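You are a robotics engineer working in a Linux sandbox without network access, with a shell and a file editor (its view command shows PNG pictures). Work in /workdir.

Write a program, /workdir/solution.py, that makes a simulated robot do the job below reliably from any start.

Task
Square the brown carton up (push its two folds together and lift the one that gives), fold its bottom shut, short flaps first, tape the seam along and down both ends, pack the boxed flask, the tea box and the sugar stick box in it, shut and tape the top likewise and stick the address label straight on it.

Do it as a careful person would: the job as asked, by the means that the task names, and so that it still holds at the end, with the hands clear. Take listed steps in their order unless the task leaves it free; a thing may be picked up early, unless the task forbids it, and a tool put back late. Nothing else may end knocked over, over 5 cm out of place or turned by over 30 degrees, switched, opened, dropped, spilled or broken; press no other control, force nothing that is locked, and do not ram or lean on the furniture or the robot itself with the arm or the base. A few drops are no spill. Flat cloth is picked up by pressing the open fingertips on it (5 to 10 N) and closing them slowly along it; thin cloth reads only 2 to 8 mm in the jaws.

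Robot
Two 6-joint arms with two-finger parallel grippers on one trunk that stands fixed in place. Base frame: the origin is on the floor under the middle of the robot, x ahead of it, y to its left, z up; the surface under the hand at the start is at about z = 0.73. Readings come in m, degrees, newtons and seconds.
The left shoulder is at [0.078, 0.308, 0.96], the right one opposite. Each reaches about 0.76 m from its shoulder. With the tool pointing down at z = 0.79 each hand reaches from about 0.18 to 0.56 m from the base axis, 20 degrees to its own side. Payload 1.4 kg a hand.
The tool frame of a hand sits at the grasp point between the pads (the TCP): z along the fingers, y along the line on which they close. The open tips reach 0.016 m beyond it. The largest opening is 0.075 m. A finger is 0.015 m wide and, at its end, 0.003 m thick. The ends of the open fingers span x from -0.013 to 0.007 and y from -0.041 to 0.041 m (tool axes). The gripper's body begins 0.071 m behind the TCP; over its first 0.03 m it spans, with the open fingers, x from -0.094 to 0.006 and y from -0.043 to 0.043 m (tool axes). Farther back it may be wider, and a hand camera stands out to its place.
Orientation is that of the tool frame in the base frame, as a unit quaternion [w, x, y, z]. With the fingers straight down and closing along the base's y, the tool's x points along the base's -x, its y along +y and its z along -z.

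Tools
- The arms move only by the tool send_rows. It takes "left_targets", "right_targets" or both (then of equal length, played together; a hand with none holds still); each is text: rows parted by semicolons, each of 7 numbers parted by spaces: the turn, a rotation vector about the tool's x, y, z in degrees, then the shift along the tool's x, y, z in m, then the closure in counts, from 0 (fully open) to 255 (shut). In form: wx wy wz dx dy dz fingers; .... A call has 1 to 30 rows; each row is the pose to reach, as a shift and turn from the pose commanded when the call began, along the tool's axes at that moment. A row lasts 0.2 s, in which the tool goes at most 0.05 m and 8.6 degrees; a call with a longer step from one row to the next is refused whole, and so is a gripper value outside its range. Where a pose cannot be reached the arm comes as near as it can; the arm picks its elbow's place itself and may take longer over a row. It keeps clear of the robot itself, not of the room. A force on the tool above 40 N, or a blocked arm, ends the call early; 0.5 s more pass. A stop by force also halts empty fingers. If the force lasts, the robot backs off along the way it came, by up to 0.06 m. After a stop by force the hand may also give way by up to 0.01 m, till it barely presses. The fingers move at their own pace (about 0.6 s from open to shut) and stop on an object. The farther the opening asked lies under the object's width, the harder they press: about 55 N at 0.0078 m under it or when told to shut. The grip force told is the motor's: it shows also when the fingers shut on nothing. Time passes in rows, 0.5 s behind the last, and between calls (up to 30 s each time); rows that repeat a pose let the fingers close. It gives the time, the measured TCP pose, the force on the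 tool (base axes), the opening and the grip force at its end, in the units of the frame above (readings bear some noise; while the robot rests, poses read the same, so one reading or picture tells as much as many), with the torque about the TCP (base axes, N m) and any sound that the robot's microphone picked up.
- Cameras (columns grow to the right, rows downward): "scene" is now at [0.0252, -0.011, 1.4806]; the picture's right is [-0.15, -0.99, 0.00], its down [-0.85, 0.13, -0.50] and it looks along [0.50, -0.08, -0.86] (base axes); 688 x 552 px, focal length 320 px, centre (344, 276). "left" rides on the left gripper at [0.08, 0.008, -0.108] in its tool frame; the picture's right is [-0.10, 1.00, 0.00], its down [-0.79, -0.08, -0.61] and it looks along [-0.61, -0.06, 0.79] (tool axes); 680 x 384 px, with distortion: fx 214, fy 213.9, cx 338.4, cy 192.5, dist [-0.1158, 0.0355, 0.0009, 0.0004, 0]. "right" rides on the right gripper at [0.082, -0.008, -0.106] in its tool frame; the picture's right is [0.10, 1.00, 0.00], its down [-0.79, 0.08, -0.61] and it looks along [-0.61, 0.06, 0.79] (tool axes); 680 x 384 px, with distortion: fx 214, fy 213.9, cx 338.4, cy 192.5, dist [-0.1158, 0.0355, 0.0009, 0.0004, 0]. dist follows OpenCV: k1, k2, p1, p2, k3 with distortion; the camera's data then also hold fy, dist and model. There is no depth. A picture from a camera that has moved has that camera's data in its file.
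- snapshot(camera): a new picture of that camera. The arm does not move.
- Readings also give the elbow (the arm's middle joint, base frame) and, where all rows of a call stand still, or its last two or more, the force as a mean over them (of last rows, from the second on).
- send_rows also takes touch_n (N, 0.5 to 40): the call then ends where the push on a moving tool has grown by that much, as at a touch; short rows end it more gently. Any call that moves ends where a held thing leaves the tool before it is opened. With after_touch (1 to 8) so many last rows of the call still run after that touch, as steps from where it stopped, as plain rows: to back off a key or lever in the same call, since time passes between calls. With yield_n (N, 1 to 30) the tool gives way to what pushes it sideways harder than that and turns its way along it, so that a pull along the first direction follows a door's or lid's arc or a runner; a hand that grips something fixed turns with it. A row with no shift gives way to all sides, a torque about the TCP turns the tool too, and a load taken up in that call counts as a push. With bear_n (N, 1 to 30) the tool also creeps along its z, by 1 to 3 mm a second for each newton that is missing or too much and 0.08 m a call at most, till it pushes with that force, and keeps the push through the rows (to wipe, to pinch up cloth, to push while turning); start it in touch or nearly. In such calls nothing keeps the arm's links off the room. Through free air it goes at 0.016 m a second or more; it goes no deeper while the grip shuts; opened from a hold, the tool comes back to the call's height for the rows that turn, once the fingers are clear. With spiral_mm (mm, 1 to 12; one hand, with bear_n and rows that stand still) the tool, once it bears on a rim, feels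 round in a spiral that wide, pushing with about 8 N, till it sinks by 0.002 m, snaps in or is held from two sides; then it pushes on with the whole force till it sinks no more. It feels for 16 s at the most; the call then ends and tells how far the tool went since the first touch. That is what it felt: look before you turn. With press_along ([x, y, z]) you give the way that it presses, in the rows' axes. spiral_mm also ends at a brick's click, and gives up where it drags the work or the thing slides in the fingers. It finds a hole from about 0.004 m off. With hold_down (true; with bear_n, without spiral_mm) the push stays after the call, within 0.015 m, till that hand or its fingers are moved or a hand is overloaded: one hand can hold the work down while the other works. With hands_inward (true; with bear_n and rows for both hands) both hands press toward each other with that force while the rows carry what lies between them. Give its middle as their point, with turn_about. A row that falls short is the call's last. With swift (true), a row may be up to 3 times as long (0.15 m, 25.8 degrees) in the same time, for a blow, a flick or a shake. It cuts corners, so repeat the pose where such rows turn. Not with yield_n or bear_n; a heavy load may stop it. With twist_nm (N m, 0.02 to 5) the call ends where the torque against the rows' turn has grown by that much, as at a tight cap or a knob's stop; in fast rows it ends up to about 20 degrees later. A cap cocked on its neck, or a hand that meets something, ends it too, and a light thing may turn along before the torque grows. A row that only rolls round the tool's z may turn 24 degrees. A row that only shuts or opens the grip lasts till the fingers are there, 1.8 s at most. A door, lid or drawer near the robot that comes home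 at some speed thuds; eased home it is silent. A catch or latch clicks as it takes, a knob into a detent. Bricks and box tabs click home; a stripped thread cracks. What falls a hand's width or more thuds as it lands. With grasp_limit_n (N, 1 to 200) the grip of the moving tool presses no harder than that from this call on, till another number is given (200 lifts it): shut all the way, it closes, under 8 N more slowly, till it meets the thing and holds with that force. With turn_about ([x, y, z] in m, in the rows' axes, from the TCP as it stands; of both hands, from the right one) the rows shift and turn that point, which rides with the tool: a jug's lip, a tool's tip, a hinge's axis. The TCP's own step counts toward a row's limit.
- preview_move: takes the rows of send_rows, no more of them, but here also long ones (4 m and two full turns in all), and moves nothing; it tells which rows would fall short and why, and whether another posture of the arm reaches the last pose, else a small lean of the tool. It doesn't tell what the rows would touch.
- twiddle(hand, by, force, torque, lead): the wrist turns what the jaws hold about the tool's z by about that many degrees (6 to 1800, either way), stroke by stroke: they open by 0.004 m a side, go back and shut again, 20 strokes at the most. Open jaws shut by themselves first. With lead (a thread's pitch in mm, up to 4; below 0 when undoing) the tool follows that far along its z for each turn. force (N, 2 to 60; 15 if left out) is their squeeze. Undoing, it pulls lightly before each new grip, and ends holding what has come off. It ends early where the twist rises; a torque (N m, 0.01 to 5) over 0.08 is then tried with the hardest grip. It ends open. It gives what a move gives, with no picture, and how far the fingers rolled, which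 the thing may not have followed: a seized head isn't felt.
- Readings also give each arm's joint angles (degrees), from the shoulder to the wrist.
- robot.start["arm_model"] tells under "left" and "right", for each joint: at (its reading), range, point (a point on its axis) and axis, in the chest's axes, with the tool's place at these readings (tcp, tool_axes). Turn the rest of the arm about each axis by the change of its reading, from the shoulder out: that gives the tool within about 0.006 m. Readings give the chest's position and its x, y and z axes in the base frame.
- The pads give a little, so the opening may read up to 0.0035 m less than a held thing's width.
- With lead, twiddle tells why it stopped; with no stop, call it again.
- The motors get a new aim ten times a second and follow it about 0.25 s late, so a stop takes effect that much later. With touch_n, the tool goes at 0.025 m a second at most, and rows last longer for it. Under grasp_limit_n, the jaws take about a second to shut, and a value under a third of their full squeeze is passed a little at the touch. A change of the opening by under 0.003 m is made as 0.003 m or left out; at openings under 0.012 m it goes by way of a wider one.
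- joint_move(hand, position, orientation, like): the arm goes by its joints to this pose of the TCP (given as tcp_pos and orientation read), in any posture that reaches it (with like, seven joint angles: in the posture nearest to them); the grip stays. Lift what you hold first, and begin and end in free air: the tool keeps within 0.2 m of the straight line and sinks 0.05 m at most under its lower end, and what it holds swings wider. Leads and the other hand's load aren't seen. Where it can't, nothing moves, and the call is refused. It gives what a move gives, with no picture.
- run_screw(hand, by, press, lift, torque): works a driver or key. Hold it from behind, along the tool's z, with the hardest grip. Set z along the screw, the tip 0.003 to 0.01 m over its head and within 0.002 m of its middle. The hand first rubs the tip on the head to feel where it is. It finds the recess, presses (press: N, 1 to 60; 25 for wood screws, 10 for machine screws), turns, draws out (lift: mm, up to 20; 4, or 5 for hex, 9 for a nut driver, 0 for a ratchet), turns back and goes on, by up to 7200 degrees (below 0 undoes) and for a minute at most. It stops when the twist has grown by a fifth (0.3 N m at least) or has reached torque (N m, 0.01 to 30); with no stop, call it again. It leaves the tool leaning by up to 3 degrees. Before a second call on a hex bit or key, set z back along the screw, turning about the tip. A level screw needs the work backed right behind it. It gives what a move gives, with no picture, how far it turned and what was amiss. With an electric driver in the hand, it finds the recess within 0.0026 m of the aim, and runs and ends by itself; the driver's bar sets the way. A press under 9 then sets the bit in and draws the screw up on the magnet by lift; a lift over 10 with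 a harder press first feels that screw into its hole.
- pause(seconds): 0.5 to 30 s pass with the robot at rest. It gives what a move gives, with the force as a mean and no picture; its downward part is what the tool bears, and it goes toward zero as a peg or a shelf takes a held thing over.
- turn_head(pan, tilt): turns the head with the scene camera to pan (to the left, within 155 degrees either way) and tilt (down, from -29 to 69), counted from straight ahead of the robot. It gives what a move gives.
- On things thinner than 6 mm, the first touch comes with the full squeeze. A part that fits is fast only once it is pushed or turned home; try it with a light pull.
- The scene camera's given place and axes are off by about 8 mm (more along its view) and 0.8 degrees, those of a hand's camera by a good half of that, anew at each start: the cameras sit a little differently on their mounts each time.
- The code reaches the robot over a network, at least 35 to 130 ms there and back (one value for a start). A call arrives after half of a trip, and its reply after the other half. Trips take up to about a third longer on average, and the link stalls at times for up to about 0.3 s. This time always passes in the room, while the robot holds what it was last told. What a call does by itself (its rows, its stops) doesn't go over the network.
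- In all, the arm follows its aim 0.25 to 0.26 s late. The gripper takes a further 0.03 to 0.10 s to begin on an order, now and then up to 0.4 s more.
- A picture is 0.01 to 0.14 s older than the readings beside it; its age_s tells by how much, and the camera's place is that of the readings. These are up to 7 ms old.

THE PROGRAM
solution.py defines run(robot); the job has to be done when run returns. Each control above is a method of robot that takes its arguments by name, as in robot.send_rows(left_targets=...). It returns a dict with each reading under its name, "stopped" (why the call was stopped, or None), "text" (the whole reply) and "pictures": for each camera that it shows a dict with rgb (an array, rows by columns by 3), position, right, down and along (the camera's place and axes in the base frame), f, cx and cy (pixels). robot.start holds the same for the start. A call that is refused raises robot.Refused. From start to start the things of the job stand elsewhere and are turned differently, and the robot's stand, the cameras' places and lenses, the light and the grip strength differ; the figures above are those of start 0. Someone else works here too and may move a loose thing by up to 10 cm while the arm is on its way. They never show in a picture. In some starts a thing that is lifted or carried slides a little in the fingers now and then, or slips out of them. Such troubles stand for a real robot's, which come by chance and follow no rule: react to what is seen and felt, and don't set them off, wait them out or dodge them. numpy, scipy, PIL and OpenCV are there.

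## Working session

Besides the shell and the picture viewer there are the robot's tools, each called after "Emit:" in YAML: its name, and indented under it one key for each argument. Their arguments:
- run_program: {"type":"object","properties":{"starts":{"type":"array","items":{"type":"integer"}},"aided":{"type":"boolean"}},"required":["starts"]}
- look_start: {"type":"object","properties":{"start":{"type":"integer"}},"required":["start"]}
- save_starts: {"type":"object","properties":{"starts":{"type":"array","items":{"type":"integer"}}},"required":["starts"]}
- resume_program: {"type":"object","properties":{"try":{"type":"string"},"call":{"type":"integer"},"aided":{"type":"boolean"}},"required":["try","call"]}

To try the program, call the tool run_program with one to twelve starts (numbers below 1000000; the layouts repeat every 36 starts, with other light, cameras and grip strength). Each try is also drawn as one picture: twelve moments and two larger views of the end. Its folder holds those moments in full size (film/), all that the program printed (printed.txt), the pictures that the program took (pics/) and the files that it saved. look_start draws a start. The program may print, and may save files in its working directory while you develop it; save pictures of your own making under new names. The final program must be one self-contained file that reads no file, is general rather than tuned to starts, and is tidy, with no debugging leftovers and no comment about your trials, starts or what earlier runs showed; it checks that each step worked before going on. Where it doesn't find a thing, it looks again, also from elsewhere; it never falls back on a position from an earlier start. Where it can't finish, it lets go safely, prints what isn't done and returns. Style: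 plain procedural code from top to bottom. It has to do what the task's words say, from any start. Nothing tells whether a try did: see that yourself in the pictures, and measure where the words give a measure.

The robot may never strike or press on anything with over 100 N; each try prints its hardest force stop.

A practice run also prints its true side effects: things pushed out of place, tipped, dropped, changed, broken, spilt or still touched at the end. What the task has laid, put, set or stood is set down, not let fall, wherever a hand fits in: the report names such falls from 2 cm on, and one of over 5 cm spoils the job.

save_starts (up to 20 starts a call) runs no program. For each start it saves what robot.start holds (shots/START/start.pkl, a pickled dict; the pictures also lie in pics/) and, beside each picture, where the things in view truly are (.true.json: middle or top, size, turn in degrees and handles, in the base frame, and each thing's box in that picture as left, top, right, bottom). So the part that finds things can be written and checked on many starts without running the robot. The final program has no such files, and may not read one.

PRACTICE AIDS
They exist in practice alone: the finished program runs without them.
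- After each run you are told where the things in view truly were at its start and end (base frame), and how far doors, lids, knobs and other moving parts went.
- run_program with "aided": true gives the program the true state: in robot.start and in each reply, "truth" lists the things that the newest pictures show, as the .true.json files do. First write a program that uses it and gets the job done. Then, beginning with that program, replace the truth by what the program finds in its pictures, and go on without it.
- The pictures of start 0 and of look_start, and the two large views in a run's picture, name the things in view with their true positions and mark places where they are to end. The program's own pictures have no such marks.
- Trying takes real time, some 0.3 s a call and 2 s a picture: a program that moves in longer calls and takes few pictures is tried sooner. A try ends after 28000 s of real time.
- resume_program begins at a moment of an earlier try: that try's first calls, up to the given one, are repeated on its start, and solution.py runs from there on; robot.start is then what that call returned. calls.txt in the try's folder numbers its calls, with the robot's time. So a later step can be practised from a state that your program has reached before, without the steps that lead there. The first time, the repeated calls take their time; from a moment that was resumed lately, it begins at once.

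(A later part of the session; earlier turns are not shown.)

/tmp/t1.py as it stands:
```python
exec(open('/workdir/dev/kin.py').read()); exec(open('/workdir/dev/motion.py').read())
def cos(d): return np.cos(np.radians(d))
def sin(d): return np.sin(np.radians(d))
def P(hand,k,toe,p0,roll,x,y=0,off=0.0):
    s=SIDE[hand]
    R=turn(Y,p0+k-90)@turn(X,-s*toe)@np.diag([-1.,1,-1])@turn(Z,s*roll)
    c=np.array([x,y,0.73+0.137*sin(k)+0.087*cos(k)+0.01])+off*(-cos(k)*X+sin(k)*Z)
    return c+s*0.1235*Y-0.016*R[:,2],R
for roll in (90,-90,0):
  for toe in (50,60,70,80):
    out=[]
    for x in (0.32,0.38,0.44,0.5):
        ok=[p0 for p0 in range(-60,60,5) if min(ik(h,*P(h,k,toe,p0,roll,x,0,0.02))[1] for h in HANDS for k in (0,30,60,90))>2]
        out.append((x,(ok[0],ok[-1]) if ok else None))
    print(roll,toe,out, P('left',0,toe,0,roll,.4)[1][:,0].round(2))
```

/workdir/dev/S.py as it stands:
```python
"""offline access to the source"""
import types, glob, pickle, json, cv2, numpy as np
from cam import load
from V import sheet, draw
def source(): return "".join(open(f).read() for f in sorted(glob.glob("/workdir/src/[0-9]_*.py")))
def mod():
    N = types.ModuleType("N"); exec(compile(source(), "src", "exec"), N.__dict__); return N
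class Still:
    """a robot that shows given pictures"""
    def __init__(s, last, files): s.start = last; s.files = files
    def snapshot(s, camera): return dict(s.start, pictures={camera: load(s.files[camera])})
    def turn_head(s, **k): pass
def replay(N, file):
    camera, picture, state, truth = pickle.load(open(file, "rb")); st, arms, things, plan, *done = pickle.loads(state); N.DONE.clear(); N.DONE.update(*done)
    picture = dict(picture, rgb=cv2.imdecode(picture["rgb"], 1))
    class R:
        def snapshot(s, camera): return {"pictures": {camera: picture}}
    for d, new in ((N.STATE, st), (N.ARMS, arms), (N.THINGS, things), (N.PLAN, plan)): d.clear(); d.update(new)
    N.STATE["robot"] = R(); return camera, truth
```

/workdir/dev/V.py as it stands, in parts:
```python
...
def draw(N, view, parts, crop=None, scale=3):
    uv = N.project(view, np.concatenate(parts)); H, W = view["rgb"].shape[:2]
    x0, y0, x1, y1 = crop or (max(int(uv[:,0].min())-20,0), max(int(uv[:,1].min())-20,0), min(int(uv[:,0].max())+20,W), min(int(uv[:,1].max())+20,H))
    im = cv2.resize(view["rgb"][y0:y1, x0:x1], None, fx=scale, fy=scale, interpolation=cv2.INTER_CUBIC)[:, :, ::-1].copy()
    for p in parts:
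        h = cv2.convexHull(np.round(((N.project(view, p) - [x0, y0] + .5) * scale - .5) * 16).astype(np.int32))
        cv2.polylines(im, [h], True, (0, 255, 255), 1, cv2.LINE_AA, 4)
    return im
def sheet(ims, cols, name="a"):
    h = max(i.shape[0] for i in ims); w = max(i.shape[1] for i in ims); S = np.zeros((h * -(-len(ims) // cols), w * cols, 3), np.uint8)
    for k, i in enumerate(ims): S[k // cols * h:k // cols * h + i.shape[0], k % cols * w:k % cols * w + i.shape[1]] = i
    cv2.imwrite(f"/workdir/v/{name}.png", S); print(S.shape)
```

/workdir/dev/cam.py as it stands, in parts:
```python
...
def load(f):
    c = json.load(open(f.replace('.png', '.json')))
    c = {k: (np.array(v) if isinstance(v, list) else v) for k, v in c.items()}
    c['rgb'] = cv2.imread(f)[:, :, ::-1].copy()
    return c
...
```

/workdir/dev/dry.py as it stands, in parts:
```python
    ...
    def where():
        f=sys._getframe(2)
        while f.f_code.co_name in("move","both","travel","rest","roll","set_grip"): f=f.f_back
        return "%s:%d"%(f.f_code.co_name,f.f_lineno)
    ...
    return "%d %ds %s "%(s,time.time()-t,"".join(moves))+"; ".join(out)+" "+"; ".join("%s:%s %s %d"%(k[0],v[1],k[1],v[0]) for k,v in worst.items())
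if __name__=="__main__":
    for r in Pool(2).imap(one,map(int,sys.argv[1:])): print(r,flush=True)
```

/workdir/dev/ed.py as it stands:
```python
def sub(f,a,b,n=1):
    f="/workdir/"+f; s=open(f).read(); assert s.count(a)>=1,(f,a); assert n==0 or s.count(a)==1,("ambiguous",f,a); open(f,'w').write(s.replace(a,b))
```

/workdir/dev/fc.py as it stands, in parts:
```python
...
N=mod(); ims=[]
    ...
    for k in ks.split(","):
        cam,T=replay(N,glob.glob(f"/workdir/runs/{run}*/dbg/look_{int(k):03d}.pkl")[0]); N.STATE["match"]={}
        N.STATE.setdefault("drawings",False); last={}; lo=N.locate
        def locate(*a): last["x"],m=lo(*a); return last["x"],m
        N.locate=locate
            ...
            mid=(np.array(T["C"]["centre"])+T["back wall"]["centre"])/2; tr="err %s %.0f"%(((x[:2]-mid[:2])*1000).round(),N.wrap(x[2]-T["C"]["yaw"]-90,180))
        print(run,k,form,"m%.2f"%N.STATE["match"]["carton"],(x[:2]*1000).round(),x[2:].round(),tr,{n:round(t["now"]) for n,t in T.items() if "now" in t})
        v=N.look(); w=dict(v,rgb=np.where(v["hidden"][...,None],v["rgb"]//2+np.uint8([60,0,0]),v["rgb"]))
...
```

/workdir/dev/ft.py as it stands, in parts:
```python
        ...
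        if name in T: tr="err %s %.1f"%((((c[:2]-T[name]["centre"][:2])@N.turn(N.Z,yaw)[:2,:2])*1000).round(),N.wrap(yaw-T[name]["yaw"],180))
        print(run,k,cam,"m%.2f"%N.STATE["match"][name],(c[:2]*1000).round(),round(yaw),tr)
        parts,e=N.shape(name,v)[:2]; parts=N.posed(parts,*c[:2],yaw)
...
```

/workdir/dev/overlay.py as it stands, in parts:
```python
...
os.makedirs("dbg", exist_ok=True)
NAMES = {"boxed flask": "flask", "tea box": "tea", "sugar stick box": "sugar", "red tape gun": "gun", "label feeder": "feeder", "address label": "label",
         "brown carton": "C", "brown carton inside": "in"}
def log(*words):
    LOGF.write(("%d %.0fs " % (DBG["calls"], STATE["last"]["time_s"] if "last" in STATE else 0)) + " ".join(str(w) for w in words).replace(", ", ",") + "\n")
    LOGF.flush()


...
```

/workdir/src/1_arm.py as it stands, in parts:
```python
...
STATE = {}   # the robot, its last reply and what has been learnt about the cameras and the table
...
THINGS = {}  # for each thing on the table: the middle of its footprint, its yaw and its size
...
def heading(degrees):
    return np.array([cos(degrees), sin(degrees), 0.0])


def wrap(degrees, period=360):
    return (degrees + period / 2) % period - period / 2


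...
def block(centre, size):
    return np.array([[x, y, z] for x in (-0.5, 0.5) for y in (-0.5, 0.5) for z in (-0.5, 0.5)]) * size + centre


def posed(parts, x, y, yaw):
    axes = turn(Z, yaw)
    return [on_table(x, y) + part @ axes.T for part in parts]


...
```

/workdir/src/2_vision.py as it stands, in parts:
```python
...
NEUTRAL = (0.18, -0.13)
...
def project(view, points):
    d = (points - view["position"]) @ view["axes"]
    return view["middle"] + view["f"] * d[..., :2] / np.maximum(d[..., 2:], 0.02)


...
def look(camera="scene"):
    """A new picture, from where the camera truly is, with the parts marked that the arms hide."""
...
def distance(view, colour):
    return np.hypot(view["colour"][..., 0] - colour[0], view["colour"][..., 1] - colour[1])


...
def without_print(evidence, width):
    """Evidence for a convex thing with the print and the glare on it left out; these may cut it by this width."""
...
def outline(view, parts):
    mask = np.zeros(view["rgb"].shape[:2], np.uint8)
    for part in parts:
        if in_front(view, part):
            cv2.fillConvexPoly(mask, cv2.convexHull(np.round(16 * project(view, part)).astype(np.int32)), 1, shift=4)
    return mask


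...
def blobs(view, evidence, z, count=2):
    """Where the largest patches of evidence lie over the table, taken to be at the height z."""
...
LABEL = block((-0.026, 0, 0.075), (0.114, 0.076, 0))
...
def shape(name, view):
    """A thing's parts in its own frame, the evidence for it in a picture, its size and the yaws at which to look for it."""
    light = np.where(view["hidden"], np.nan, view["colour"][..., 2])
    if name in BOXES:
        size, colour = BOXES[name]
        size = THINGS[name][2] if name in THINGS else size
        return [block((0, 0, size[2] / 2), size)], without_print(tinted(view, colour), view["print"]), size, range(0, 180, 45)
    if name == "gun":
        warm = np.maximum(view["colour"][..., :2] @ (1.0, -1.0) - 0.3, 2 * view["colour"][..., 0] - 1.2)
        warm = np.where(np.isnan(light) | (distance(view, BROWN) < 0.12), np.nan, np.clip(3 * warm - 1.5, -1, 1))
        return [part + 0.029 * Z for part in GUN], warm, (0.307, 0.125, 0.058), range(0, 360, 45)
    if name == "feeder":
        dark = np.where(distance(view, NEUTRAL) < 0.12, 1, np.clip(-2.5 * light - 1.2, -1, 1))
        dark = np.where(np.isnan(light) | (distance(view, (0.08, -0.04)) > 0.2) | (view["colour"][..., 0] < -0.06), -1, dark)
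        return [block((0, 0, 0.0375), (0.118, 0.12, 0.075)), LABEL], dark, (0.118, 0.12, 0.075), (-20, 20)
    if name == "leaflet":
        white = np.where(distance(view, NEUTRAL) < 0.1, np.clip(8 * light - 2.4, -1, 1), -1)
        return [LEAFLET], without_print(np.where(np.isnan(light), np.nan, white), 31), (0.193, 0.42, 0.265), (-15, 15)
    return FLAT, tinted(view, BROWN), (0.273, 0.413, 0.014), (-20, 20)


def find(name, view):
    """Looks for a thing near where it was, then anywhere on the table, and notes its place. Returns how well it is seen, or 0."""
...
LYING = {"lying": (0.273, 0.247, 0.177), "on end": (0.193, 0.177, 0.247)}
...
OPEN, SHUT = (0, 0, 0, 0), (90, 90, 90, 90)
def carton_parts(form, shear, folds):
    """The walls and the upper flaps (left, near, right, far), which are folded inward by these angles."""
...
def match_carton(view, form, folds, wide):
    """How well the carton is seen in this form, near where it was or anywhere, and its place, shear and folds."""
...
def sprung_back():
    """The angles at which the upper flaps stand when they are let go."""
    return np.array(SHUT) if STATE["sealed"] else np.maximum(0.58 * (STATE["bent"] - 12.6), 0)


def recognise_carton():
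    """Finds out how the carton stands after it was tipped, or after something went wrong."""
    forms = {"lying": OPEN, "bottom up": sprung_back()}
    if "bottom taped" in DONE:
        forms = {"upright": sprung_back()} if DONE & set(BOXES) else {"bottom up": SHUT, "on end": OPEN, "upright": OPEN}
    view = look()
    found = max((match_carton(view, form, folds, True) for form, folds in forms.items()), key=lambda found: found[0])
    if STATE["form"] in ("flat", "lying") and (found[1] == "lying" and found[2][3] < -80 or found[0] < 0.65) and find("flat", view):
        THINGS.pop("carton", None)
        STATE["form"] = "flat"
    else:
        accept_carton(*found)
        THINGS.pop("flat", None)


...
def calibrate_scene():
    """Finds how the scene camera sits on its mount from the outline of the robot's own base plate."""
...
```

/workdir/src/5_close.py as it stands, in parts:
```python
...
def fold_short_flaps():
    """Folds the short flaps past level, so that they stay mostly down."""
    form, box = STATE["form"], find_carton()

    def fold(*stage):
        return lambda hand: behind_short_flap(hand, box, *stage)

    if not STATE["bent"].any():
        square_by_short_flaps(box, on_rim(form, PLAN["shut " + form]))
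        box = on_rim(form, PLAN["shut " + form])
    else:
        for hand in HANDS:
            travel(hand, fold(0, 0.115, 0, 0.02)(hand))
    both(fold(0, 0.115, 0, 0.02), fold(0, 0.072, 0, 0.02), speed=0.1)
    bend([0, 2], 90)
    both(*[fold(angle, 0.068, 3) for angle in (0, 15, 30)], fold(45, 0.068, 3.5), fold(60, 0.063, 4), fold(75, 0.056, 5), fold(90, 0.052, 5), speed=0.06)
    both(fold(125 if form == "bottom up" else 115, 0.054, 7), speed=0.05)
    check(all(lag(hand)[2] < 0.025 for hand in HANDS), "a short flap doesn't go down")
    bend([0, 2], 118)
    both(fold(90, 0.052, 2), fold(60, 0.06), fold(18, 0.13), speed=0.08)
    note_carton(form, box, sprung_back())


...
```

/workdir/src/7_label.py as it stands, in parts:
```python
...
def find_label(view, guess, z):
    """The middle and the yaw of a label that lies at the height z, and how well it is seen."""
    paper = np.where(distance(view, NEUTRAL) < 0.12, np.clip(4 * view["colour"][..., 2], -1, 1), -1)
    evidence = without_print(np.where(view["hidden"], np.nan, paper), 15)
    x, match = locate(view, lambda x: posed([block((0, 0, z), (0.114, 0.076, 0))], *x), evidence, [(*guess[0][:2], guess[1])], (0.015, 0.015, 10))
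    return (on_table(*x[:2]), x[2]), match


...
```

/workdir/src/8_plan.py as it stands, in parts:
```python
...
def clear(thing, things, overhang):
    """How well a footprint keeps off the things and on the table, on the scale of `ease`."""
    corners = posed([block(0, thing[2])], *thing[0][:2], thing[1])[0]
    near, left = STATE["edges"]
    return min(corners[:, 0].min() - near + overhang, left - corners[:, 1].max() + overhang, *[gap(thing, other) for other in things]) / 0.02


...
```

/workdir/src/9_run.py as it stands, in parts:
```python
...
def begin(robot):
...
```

View /workdir/v/a.png

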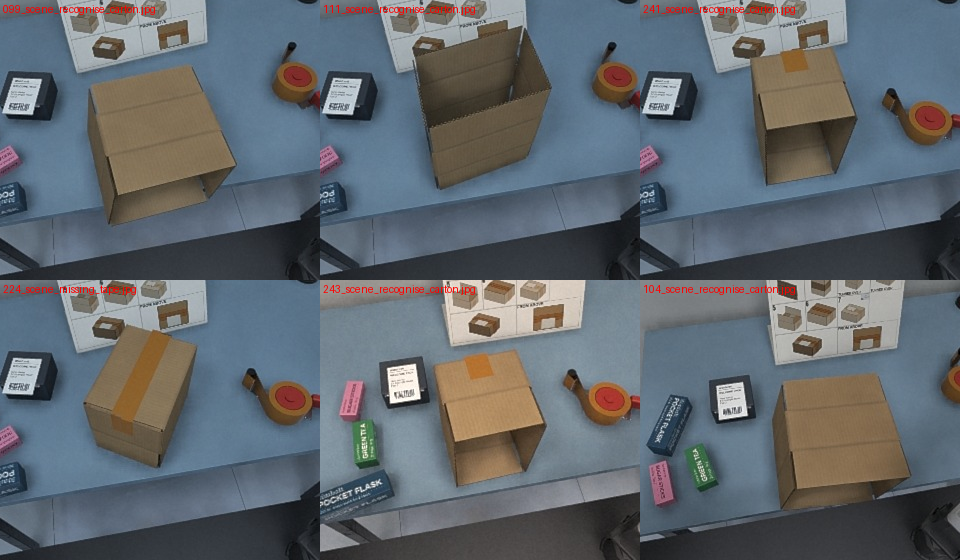

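```bash
cd /workdir/dev; sed -i 's/; N.STATE\["match"\]={}//; s/"m%.2f"%N.STATE\["match"\]\[name\]/"m%.2f"%seen/; s/"m%.2f"%N.STATE\["match"\]\["carton"\]/"m%.2f"%last["m"]/; s/last\["x"\],m=lo(\*a); return last\["x"\],m/last["x"],last["m"]=lo(*a); return last["x"],last["m"]/' fc.py ft.py
cat > rc.py <<'E'
from S import *
import sys,re
from multiprocessing import Pool
def one(a):
    f,true=a; N=mod(); replay(N,f); N.STATE.setdefault("drawings",False); v=N.look(); out=[]
    H={"lying":[("lying",N.OPEN),("bottom up",N.OPEN)],"bottom up":[("lying",N.OPEN),("bottom up",N.OPEN)]}.get(true,[("bottom up",N.SHUT),("on end",N.OPEN),("upright",N.OPEN)])
    for form,folds in H:
        m,_,x=N.match_carton(v,form,folds,True)
        pts=np.vstack(N.posed(N.carton_parts(form,x[3],folds),*x[:3])); top=pts[pts[:,2]>pts[:,2].max()-.01]
        mask=cv2.erode(N.outline(v,[top]),np.ones((5,5)))>0; L=v["colour"][...,2][mask]
        out.append("%s %.2f L%s"%(form,m,np.percentile(L,[10,30,50,70,90]).round(2)))
    return f.split("/")[3]+" "+true+": "+" | ".join(out)
jobs=[]
for s,ks in ((0,(98,110,226,243)),(13,(104,118,231,248)),(2,(96,108,225,242)),(22,(99,111,224,241)),(9,(120,160,276,293))):
    for k,t in zip(ks,("lying","bottom up","shut","on end")): jobs.append((f"/workdir/runs/098_start{s}/dbg/look_{k:03d}.pkl",t))
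for r in ("097_start22","096_start22"):
    for l in open(f"/workdir/runs/{r}/log.txt"):
        m=re.match(r"(\d+) .*carton (prepare|pack).* upright",l)
        if m: jobs.append((f"/workdir/runs/{r}/dbg/look_{int(m[1]):03d}.pkl","upright"))
if __name__=="__main__":
    for r in Pool(2).imap(one,jobs[:25]): print(r)
E
export OMP_NUM_THREADS=1 OPENBLAS_NUM_THREADS=1; time python rc.py | sort -k2,2 -s
```

```text
098_start0 bottom up: lying 0.73 L[-0.81 -0.6  -0.4  -0.33 -0.28] | bottom up 0.85 L[-0.88 -0.71 -0.52 -0.4  -0.33]
098_start13 bottom up: lying 0.72 L[-0.84 -0.64 -0.4  -0.33 -0.27] | bottom up 0.88 L[-0.93 -0.74 -0.58 -0.4  -0.32]
098_start2 bottom up: lying 0.75 L[-0.78 -0.5  -0.37 -0.31 -0.27] | bottom up 0.86 L[-0.85 -0.68 -0.46 -0.36 -0.3 ]
098_start22 bottom up: lying 0.71 L[-0.8  -0.6  -0.39 -0.31 -0.28] | bottom up 0.87 L[-0.85 -0.67 -0.5  -0.38 -0.32]
098_start9 bottom up: lying 0.74 L[-0.8  -0.56 -0.36 -0.28 -0.22] | bottom up 0.86 L[-0.86 -0.67 -0.47 -0.35 -0.28]
098_start0 lying: lying 0.84 L[-0.11 -0.09 -0.07 -0.06 -0.03] | bottom up 0.81 L[-0.12 -0.09 -0.07 -0.06 -0.01]
098_start13 lying: lying 0.86 L[-0.14 -0.09 -0.07 -0.05 -0.03] | bottom up 0.83 L[-0.22 -0.1  -0.07 -0.06 -0.04]
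098_start2 lying: lying 0.84 L[-0.09 -0.07 -0.05 -0.04 -0.02] | bottom up 0.80 L[-0.12 -0.07 -0.05 -0.04 -0.01]
098_start22 lying: lying 0.83 L[-0.07 -0.05 -0.04 -0.02 -0.01] | bottom up 0.81 L[-0.14 -0.06 -0.04 -0.03 -0.02]
098_start9 lying: lying 0.84 L[-0.07 -0.05 -0.04 -0.03 -0.01] | bottom up 0.75 L[-0.13 -0.06 -0.05 -0.04 -0.02]
098_start0 on end: bottom up 0.73 L[-0.59 -0.06 -0.02  0.    0.03] | on end 0.81 L[-0.12 -0.04 -0.01  0.01  0.03] | upright 0.85 L[-0.57 -0.06 -0.02  0.    0.03]
098_start13 on end: bottom up 0.75 L[-0.75 -0.16 -0.05 -0.01  0.01] | on end 0.84 L[-0.19 -0.06 -0.03 -0.01  0.02] | upright 0.84 L[-0.73 -0.08 -0.04 -0.01  0.02]
098_start2 on end: bottom up 0.74 L[-0.79 -0.14  0.    0.03  0.06] | on end 0.81 L[-0.15 -0.02  0.01  0.04  0.06] | upright 0.84 L[-0.75 -0.03  0.01  0.03  0.06]
098_start22 on end: bottom up 0.76 L[-0.78 -0.13 -0.02  0.01  0.03] | on end 0.86 L[-0.17 -0.03 -0.    0.02  0.04] | upright 0.86 L[-0.77 -0.07 -0.01  0.01  0.04]
098_start9 on end: bottom up 0.76 L[-0.64 -0.07 -0.02  0.01  0.04] | on end 0.83 L[-0.18 -0.04 -0.01  0.01  0.04] | upright 0.84 L[-0.59 -0.06 -0.01  0.01  0.04]
098_start0 shut: bottom up 0.86 L[-0.22 -0.13 -0.07 -0.04 -0.01] | on end 0.82 L[-0.24 -0.18 -0.08 -0.05 -0.02] | upright 0.89 L[-0.22 -0.13 -0.07 -0.04 -0.01]
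098_start13 shut: bottom up 0.86 L[-0.23 -0.14 -0.08 -0.05 -0.03] | on end 0.73 L[-0.25 -0.18 -0.09 -0.06 -0.03] | upright 0.89 L[-0.23 -0.14 -0.08 -0.05 -0.03]
098_start2 shut: bottom up 0.86 L[-0.19 -0.12 -0.04 -0.    0.02] | on end 0.82 L[-0.2  -0.16 -0.04 -0.01  0.02] | upright 0.88 L[-0.18 -0.09 -0.03 -0.    0.03]
098_start22 shut: bottom up 0.87 L[-0.21 -0.15 -0.06 -0.02  0.  ] | on end 0.80 L[-0.22 -0.17 -0.06 -0.03  0.  ] | upright 0.90 L[-0.2  -0.12 -0.06 -0.02  0.01]
098_start9 shut: bottom up 0.86 L[-0.21 -0.12 -0.06 -0.02  0.01] | on end 0.83 L[-0.23 -0.17 -0.06 -0.04  0.  ] | upright 0.89 L[-0.21 -0.12 -0.06 -0.03  0.01]
097_start22 upright: bottom up 0.81 L[-0.65 -0.47 -0.39 -0.33 -0.19] | on end 0.82 L[-0.6  -0.45 -0.38 -0.33 -0.19] | upright 0.86 L[-0.64 -0.46 -0.39 -0.32 -0.18]
097_start22 upright: bottom up 0.81 L[-0.65 -0.47 -0.39 -0.33 -0.19] | on end 0.82 L[-0.6  -0.45 -0.38 -0.33 -0.19] | upright 0.86 L[-0.64 -0.46 -0.38 -0.32 -0.18]
097_start22 upright: bottom up 0.82 L[-0.65 -0.47 -0.39 -0.33 -0.19] | on end 0.82 L[-0.6  -0.45 -0.38 -0.33 -0.19] | upright 0.86 L[-0.64 -0.46 -0.38 -0.32 -0.18]
097_start22 upright: bottom up 0.80 L[-0.86 -0.6  -0.46 -0.37 -0.27] | on end 0.80 L[-0.81 -0.55 -0.42 -0.36 -0.27] | upright 0.84 L[-0.86 -0.59 -0.45 -0.36 -0.26]
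097_start22 upright: bottom up 0.79 L[-0.87 -0.6  -0.46 -0.37 -0.26] | on end 0.80 L[-0.81 -0.55 -0.42 -0.36 -0.27] | upright 0.84 L[-0.86 -0.59 -0.44 -0.36 -0.26]
real	0m13.744s
user	0m25.880s
sys	0m0.323s
```

```bash
cd /workdir/dev; cat > e1.py <<'E'
from ed import sub
sub("src/2_vision.py",'''def recognise_carton():
''','''def plausible(view, match, form, x):
    """A match of the outline counts less if the top has the wrong shade: a face is bright, an open carton is dark inside."""
    if x is None:
        return 0
    corners = np.vstack(posed(carton_parts(form, x[3], x[4:]), *x[:3]))
    top = outline(view, [corners[corners[:, 2] > corners[:, 2].max() - 0.03]])
    bright = (view["colour"][..., 2][top > 0] > -0.22).sum() > top.sum() / 2
    return match - 0.2 * (bright != (form in LYING or x[4:].min() > 45))


def recognise_carton():
''')
sub("src/2_vision.py",'''for form, folds in forms.items()), key=lambda found: found[0])''','''for form, folds in forms.items()), key=lambda found: plausible(view, *found))''')
sub("src/2_vision.py",'''forms = {"lying": OPEN, "bottom up": sprung_back()}
''','''forms = {"bottom up": sprung_back()} if STATE["bent"].any() else {"lying": OPEN, "bottom up": OPEN}
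''')
E
python e1.py; cd ..; grep survey runs/098_start5/log.txt | head -3; cd dev; ls ../runs/098_start5/dbg/look*| head -5; cat > ff.py <<'E'
from S import *
import sys
N=mod(); ims=[]; name=sys.argv[1]
for f in sys.argv[2:]:
    cam,T=replay(N,f); v=N.look(cam); lo=N.locate; R=[]
    def locate(*a): R.append(lo(*a)); return R[-1]
    N.locate=locate; print(N.find(name,v),R,T.get(name)); N.locate=lo
    parts,e=N.shape(name,v)[:2]; x=R[-1][0]
    u=N.project(v,np.array(T[name]["centre"])).astype(int); cr=(u[0]-70,u[1]-70,u[0]+70,u[1]+70)
    ims.append(draw(N,v,N.posed(parts,*x),cr,3))
    e=np.where(np.isnan(e)[...,None],[0,0,200],(np.nan_to_num(e)[...,None]*127+128)*np.ones(3)).astype(np.uint8)
    ims.append(draw(N,dict(v,rgb=e),N.posed(parts,*x),cr,3))
    print(N.blobs(v,N.shape(name,v)[1],.767,5))
sheet(ims,4)
E
python ff.py feeder $(ls ../runs/098_start5/dbg/look*| sed -n 2p)
```

```text
14 7s   survey  [flask 0.79 [370,78] 96 err [-1,1] -0] [tea 0.68 [564,173] 81 err [-1,2] -0] [sugar 0.78 [513,24] -8 err [1,1] -0] [flat 0.90 [460,-250] -6] [gun 0.80 [573,-629] -4] [feeder 0.00 ] [leaflet 0.69 [880,-141] 1] [feeder 0.00 ] [feeder 0.00 ] [feeder 0.00 ] 
26 7s   survey  [feeder 0.00 ] [feeder 0.00 ] [feeder 0.00 ] [feeder 0.00 ] 
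38 7s   survey  [feeder 0.00 ] [feeder 0.00 ] [feeder 0.00 ] [feeder 0.00 ] 
../runs/098_start5/dbg/look_004.pkl
../runs/098_start5/dbg/look_005.pkl
../runs/098_start5/dbg/look_007.pkl
../runs/098_start5/dbg/look_010.pkl
../runs/098_start5/dbg/look_013.pkl
0 [(array([  0.74578512,  -0.67098089, -45.24344191]), np.float32(0.016715556))] NoneTraceback (most recent call last):
  File "/workdir/dev/ff.py", line 9, in <module>
    u=N.project(v,np.array(T[name]["centre"])).astype(int); cr=(u[0]-70,u[1]-70,u[0]+70,u[1]+70)
                           ~^^^^^^
KeyError: 'feeder'
```

View /workdir/v/a.png

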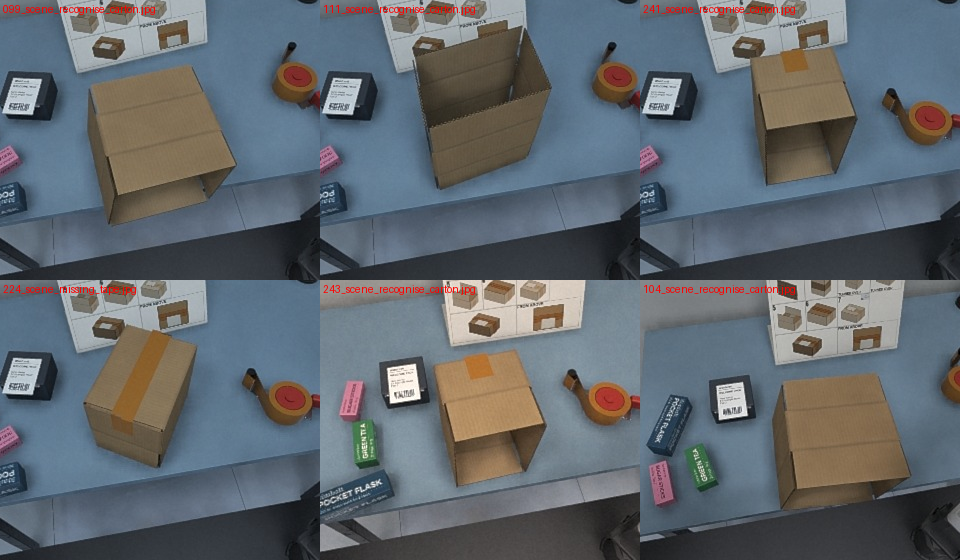

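```bash
cd /workdir/dev; sed -i 's/np.array(T\[name\]\["centre"\])/np.array(T[name]["centre"] if name in T else T["label"]["centre"])/; s/N.posed(parts,\*x),cr,3))/N.posed(parts,*x),cr,3))/' ff.py; python ff.py feeder ../runs/098_start5/dbg/look_005.pkl ../runs/098_start22/dbg/look_005.pkl
```

```text
0 [(array([  0.74578512,  -0.67098089, -45.24344191]), np.float32(0.016715556))] None
[[ 0.44919037 -0.02820237]
 [ 0.70315055 -0.69459078]
 [ 0.37269624  0.13137993]
 [ 0.38267262  0.02801516]
 [ 0.33317055 -0.84052023]]
0.7016691 [(array([  0.63279078,   0.20087025, -12.74540923]), np.float32(0.7016691))] None
[[ 0.44393117 -0.03580052]
 [ 0.63824397  0.20152348]
 [ 0.66618173 -0.55579643]
 [ 0.38986931  0.23992445]
 [ 0.38135707  0.14678986]]
(420, 1680, 3)
```

View /workdir/v/a.png

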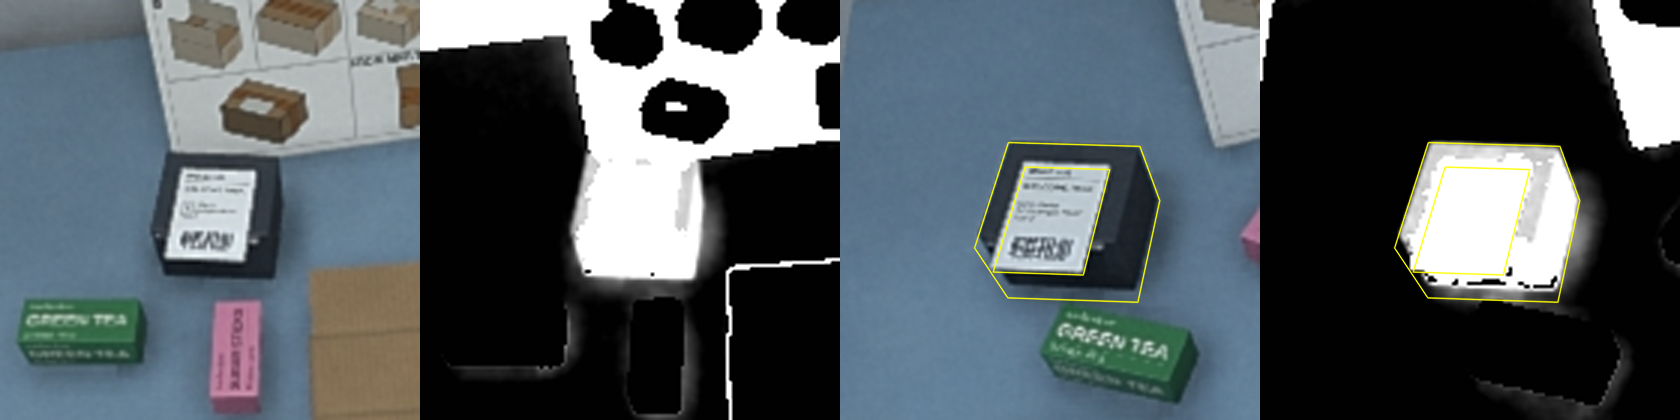

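```bash
cd /workdir/dev; ls; ls ../shots | tr '\n' ' '; ls ../shots/5 ../shots/5/pics; cat t1.py 2>/dev/null | head -50
```

```text
S.py
V.py
base.py
build.sh
build2.sh
cam.py
cams.pkl
close.py
coll.py
colours.py
dbg.py
dbg2.py
dry.py
e1.py
ed.py
ex1.py
ex10.py
ex11.py
ex12.py
ex13.py
ex14.py
ex15.py
ex16.py
ex17.py
ex18.py
ex19.py
ex2.py
ex20.py
ex21.py
ex22.py
ex23.py
ex24.py
ex25.py
ex26.py
ex27.py
ex28.py
ex29.py
ex3.py
ex30.py
ex31.py
ex32.py
ex33.py
ex34.py
ex35.py
ex36.py
ex37.py
ex38.py
ex39.py
ex4.py
ex40.py
ex41.py
ex42.py
ex5.py
ex6.py
ex7.py
ex8.py
ex9.py
fc.py
ff.py
fingers.py
fingers2.py
flaps.py
flip.py
ft.py
fttrue.py
gun.py
gun2.py
handerr.py
handerr2.py
held.py
held2.py
held3.py
held4.py
hold.py
hold2.py
kin.py
label.py
layouts.pkl
layouts.py
lg.py
lookat.py
mk.py
mock.py
mont.py
motion.py
motion2.py
overlay.py
pack.py
plate.py
rc.py
scan.py
starterr.py
steps.py
steps2.py
steps3.py
steps4.py
steps5.py
steps6.py
t.py
t1.py
t2.py
tape.py
truecam.py
vis.py
wall_scan.py
x1.py
x2.py
0 1 10 11 12 13 14 15 16 17 18 19 2 20 21 22 23 24 25 26 27 28 29 3 30 31 32 33 34 35 4 5 6 7 8 9 ../shots/5:
pics
start.pkl

../shots/5/pics:
000_left.json
000_left.png
000_left.true.json
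000_right.json
000_right.png
000_right.true.json
000_scene.json
000_scene.png
000_scene.true.json
from S import *
from V import shots
import sys,time
N=mod(); ims=[]
TR={"flask":"boxed flask","tea":"tea box","sugar":"sugar stick box","gun":"red tape gun","feeder":"label feeder","leaflet":"leaflet"}
def one(tag,last,f,T):
    N.begin(Still(last,{"scene":f})); t=time.time()
    try: N.calibrate_scene()
    except N.Trouble as e: print(tag,e); return
    N.THINGS.clear(); v=N.look(); s=""; parts=[]
    for n in(*N.BOXES,"flat","gun","feeder","leaflet"):
        ok=N.find(n,v); s+=" %s %.2f"%(n[:4],N.STATE["match"][n])
        if ok:
            c,yaw,size=N.THINGS[n]; parts+=N.posed(N.shape(n,v)[0],*c[:2],yaw)[::1 if n!="flat" else 2]
            if n=="flat" and "brown carton" in T:
                t_=T["brown carton"]; tc=np.array(t_["centre"])-0.085*N.heading(t_["yaw"]+180); s+=" (%d,%d,%d)"%(*((c-tc)[:2]*1000).round(),round(N.wrap(yaw-t_["yaw"]-90,180)))
            elif TR.get(n) in T:
                t_=T[TR[n]]; s+=" (%d,%d,%d)"%(*((c-t_["centre"])[:2]*1000).round(),round(N.wrap(yaw-t_["yaw"]-90*(n in("feeder","leaflet")),180)))
    print(tag,np.round(N.STATE["edges"],3),s,"%.1fs"%(time.time()-t))
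    w=dict(v,rgb=np.where(v["hidden"][...,None],v["rgb"]//2+np.uint8([100,0,0]),v["rgb"])); ims.append(draw(N,w,parts,(100,40,660,420),.9))
if sys.argv[1]=="runs":
  for run in('083_start0','083_start3','083_start9','083_start19','083_start27','084_start22'):
    S=shots(run); T={}
    for f,(cam,last,seen) in S[::-1]: T.update(seen)
    one(run,S[1][1][1],S[1][0],T)
else:
  for s in map(int,sys.argv[1:]):
    f=f'../shots/{s}/pics/000_scene.png'; one(s,pickle.load(open(f'../shots/{s}/start.pkl','rb')),f,{t['name']:t for t in json.load(open(f.replace('.png','.true.json')))['things']})
sheet(ims[:9],3)
```

```bash
cd /workdir/dev; cat > e1.py <<'E'
from ed import sub
sub("src/2_vision.py",'''        dark = np.where(distance(view, NEUTRAL) < 0.12, 1, np.clip(-2.5 * light - 1.2, -1, 1))
        dark = np.where(np.isnan(light) | (distance(view, (0.08, -0.04)) > 0.2) | (view["colour"][..., 0] < -0.06), -1, dark)
        return [block((0, 0, 0.0375), (0.118, 0.12, 0.075)), LABEL], dark, (0.118, 0.12, 0.075), (-20, 20)
''','''        grey = (distance(view, (0.08, -0.04)) < 0.2) & (view["colour"][..., 0] > -0.06)
        dark = np.where(grey & ~view["hidden"], np.clip(-2.5 * light - 1.2, -1, 1), -1)
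        return [block((0, 0, 0.0375), (0.118, 0.12, 0.075)), LABEL], without_print(dark, 7), (0.118, 0.12, 0.075), (-20, 20)
''')
E
python e1.py; python ff.py feeder ../runs/098_start5/dbg/look_005.pkl ../runs/098_start22/dbg/look_005.pkl ../runs/098_start0/dbg/look_004.pkl ../runs/098_start13/dbg/look_004.pkl | grep array | cut -c1-150
cat > t3.py <<'E'
from S import *
import sys
from multiprocessing import Pool
TR={"flask":"boxed flask","tea":"tea box","sugar":"sugar stick box","gun":"red tape gun","feeder":"label feeder","leaflet":"leaflet"}
def one(s):
    N=mod(); f=f'../shots/{s}/pics/000_scene.png'; T={t['name']:t for t in json.load(open(f.replace('.png','.true.json')))['things']}
    N.begin(Still(pickle.load(open(f'../shots/{s}/start.pkl','rb')),{"scene":f}))
    try: N.calibrate_scene()
    except N.Trouble as e: return "%d %s"%(s,e)
    N.THINGS.clear(); v=N.look(); o=""
    for n in NAMES:
        m=N.find(n,v); e=""
        if m and TR.get(n) in T:
            c,yaw,_=N.THINGS[n]; t=T[TR[n]]; d=(c-t["centre"])[:2]*1000; a=N.wrap(yaw-t["yaw"]-90*(n in("feeder","leaflet")),180)
            if np.abs(d).max()>8 or abs(a)>3: e="(%d,%d,%d)"%(*d,a)
        if n=="feeder" and m:
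            c,yaw,_=N.THINGS[n]; (c,yaw),ml=N.find_label(v,(c-.026*N.heading(yaw),yaw),.075); t=T["address label"]
            e+=" L%.2f(%d,%d,%.1f)"%(ml,*((c-t["centre"])[:2]*1000),N.wrap(yaw-t["yaw"]-90,180))
        o+=" %s%.2f%s"%(n[:3],m,e)
    return "%d%s"%(s,o)
NAMES=sys.argv[1].split(",")
if __name__=="__main__":
    print(";  ".join(Pool(2).imap(one,[int(a) for a in sys.argv[2:]] or range(36))))
E
export OMP_NUM_THREADS=1 OPENBLAS_NUM_THREADS=1; python t3.py feeder,leaflet
```

```text
0.6331437 [(array([  0.67253335,   0.02149178, -10.91396114]), np.float32(0.6331437))] None
0.5378973 [(array([  0.63320621,   0.20076496, -12.13802719]), np.float32(0.5378973))] None
0 fee0.63(11,1,0) L0.65(1,0,-0.8) lea0.84;  1 fee0.00 lea0.57;  2 the base plate isn't seen;  3 fee0.00 lea0.57;  4 fee0.00 lea0.80;  5 fee0.00 lea0.72;  6 fee0.00 lea0.83;  7 fee0.63 L0.22(0,1,1.1) lea0.56;  8 fee0.63 L0.21(-2,0,2.5) lea0.79;  9 fee0.00 lea0.83;  10 fee0.00 lea0.79;  11 fee0.00 lea0.72;  12 fee0.00 lea0.66;  13 fee0.00 lea0.77;  14 fee0.00 lea0.82;  15 fee0.53 L0.94(0,1,-0.2) lea0.83;  16 fee0.57 L0.21(1,0,1.2) lea0.82;  17 fee0.00 lea0.73;  18 fee0.52(10,0,0) L0.16(2,0,2.0) lea0.80;  19 fee0.68 L0.44(0,1,0.4) lea0.84;  20 fee0.64 L0.21(-2,2,0.3) lea0.82;  21 fee0.00 lea0.73;  22 fee0.00 lea0.84;  23 fee0.00 lea0.77;  24 fee0.58 L0.21(1,1,3.8) lea0.00;  25 fee0.59 L0.66(0,0,0.2) lea0.82;  26 fee0.00 lea0.89;  27 fee0.00 lea0.83;  28 fee0.62 L0.95(-1,0,0.4) lea0.78;  29 fee0.66 L0.28(13,1,8.8) lea0.81;  30 fee0.63 L0.21(-5,0,-2.1) lea0.78;  31 fee0.62 L0.54(0,2,0.1) lea0.77;  32 fee0.66 L0.96(0,2,0.2) lea0.85;  33 fee0.00 lea0.62;  34 fee0.51 L0.21(-4,0,-1.7) lea0.78;  35 fee0.61 L0.52(-4,-1,-0.8) lea0.79Traceback (most recent call last):
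  File "/workdir/dev/ff.py", line 7, in <module>
    N.locate=locate; print(N.find(name,v),R,T.get(name)); N.locate=lo
                           ~~~~~~^^^^^^^^
  File "src", line 667, in find
  File "src", line 622, in blobs
KeyError: 'edges'
```

View /workdir/v/a.png

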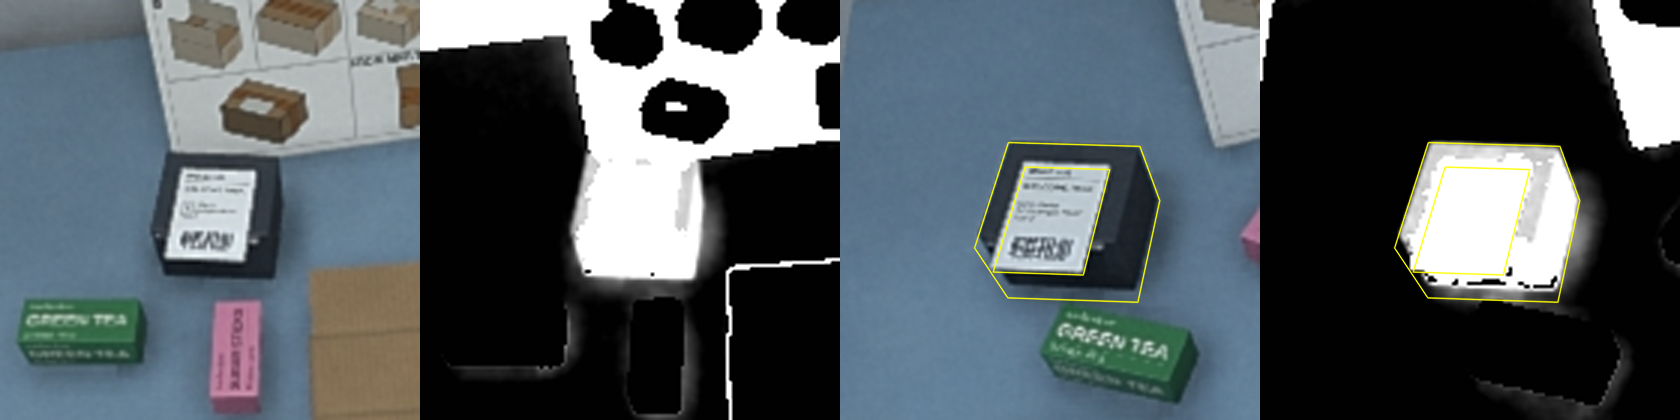

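```bash
cd /workdir/dev; cat > e1.py <<'E'
from ed import sub
sub("src/2_vision.py",'''        return [block((0, 0, 0.0375), (0.118, 0.12, 0.075)), LABEL], without_print(dark, 7), (0.118, 0.12, 0.075), (-20, 20)
''','''        between = cv2.morphologyEx(cv2.morphologyEx((dark > 0).astype(np.uint8), cv2.MORPH_OPEN, np.ones((2, 2))), cv2.MORPH_CLOSE, np.ones((35, 35)))
        dark = np.where(distance(view, NEUTRAL) < 0.12, np.where(between, 1, np.nan), dark)
        return [block((0, 0, 0.0375), (0.118, 0.12, 0.075)), LABEL], dark, (0.118, 0.12, 0.075), (-20, 20)
''')
sub("src/7_label.py",'''    paper = np.where(distance(view, NEUTRAL) < 0.12, np.clip(4 * view["colour"][..., 2], -1, 1), -1)
    evidence = without_print(np.where(view["hidden"], np.nan, paper), 15)
''','''    light = cv2.morphologyEx(view["colour"][..., 2], cv2.MORPH_CLOSE, np.ones((3, 3)))
    paper = np.where(distance(view, NEUTRAL) < 0.15, np.clip(3 * light + 0.3, -1, 1), -1)
    evidence = without_print(np.where(view["hidden"], np.nan, paper), 1)
''')
E
python e1.py; export OMP_NUM_THREADS=1 OPENBLAS_NUM_THREADS=1; python t3.py feeder;  python ff.py feeder ../runs/098_start5/dbg/look_005.pkl ../runs/098_start22/dbg/look_005.pkl ../runs/098_start0/dbg/look_005.pkl ../runs/098_start13/dbg/look_005.pkl | grep array | cut -c1-150
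```

```text
0 fee0.00;  1 fee0.67 L0.37(-5,2,2.1);  2 the base plate isn't seen;  3 fee0.00;  4 fee0.00;  5 fee0.00;  6 fee0.00;  7 fee0.00;  8 fee0.00;  9 fee0.00;  10 fee0.00;  11 fee0.00;  12 fee0.00;  13 fee0.00;  14 fee0.00;  15 fee0.72 L0.91(0,2,-0.2);  16 fee0.70 L0.95(0,2,0.1);  17 fee0.00;  18 fee0.66(9,0,0) L0.53(1,0,-1.3);  19 fee0.75(8,3,-1) L0.41(-1,2,0.9);  20 fee0.00;  21 fee0.00;  22 fee0.67 L0.37(-4,0,0.1);  23 fee0.00;  24 fee0.72 L0.23(1,2,-0.2);  25 fee0.63 L0.23(0,0,0.9);  26 fee0.00;  27 fee0.00;  28 fee0.00;  29 fee0.00;  30 fee0.65 L0.22(-5,0,-2.0);  31 fee0.67 L0.23(0,1,1.2);  32 fee0.73 L0.24(1,1,0.9);  33 fee0.73 L0.93(-1,0,-1.0);  34 fee0.00;  35 fee0.65 L0.42(-5,0,1.2)
0.7763647779464409 [(array([  0.68211075,   0.0203796 , -10.99330606]), np.float64(0.7763647779464409))] None
0.6960792656871133 [(array([  0.63295793,   0.20098661, -11.92026074]), np.float64(0.6960792656871133))] None
0.7261136424356924 [(array([0.59833611, 0.06074019, 0.23145401]), np.float64(0.7261136424356924))] None
0.6754741616920092 [(array([0.54499246, 0.05932506, 0.2809638 ]), np.float64(0.6754741616920092))] None
```

```bash
cd /workdir/dev; cat > t4.py <<'E'
from S import *
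import sys
ims=[]
for s in map(int,sys.argv[1:]):
    N=mod(); f=f'../shots/{s}/pics/000_scene.png'; T={t['name']:t for t in json.load(open(f.replace('.png','.true.json')))['things']}
    N.begin(Still(pickle.load(open(f'../shots/{s}/start.pkl','rb')),{"scene":f})); N.calibrate_scene(); N.THINGS.clear(); v=N.look()
    e=N.shape("feeder",v)[1]; print(s,N.blobs(v,e,.767,4).round(2).tolist(),np.round(T["address label"]["centre"],2))
    g=lambda e:np.where(np.isnan(e)[...,None],[0,0,200],(np.nan_to_num(e)[...,None]*127+128)*np.ones(3)).astype(np.uint8)
    ims.append(cv2.resize(g(e),(420,337)))
    lo=N.locate; E=[]
    def locate(v,m,e,*a): E.append(e); return lo(v,m,e,*a)
    N.locate=locate; t=T["address label"]; print(N.find_label(v,(np.array(t["centre"]),t["yaw"]+90),.075))
    u=N.project(v,np.array(t["centre"])).astype(int); 
    for im in (v["rgb"],g(E[0])): ims.append(cv2.resize(im[u[1]-40:u[1]+40,u[0]-40:u[0]+40],(337,337),interpolation=0))
cv2.imwrite("../v/a.png",np.vstack([np.hstack(ims[i:i+3]) for i in range(0,len(ims),3)])[...,::-1])
E
python t4.py 5 24 30
```

```text
5 [[0.67, 0.01], [0.93, -0.74], [0.43, 0.08]] [0.65 0.03 0.8 ]
((array([0.6473347 , 0.02678684, 0.73      ]), np.float64(-12.85987508369399)), np.float32(0.5252619))
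24 [[0.65, 0.16], [1.02, -0.82], [0.38, -0.57], [0.31, 0.06]] [0.62 0.16 0.8 ]
((array([0.62095, 0.16775, 0.73   ]), np.float64(-11.0)), np.float32(0.23625624))
30 [[0.64, 0.01], [0.38, -0.13], [0.45, -0.51], [0.6, -0.63]] [0.61 0.01 0.8 ]
((array([0.60925, 0.0118 , 0.73   ]), np.float64(0.0)), np.float32(0.22765288))
```

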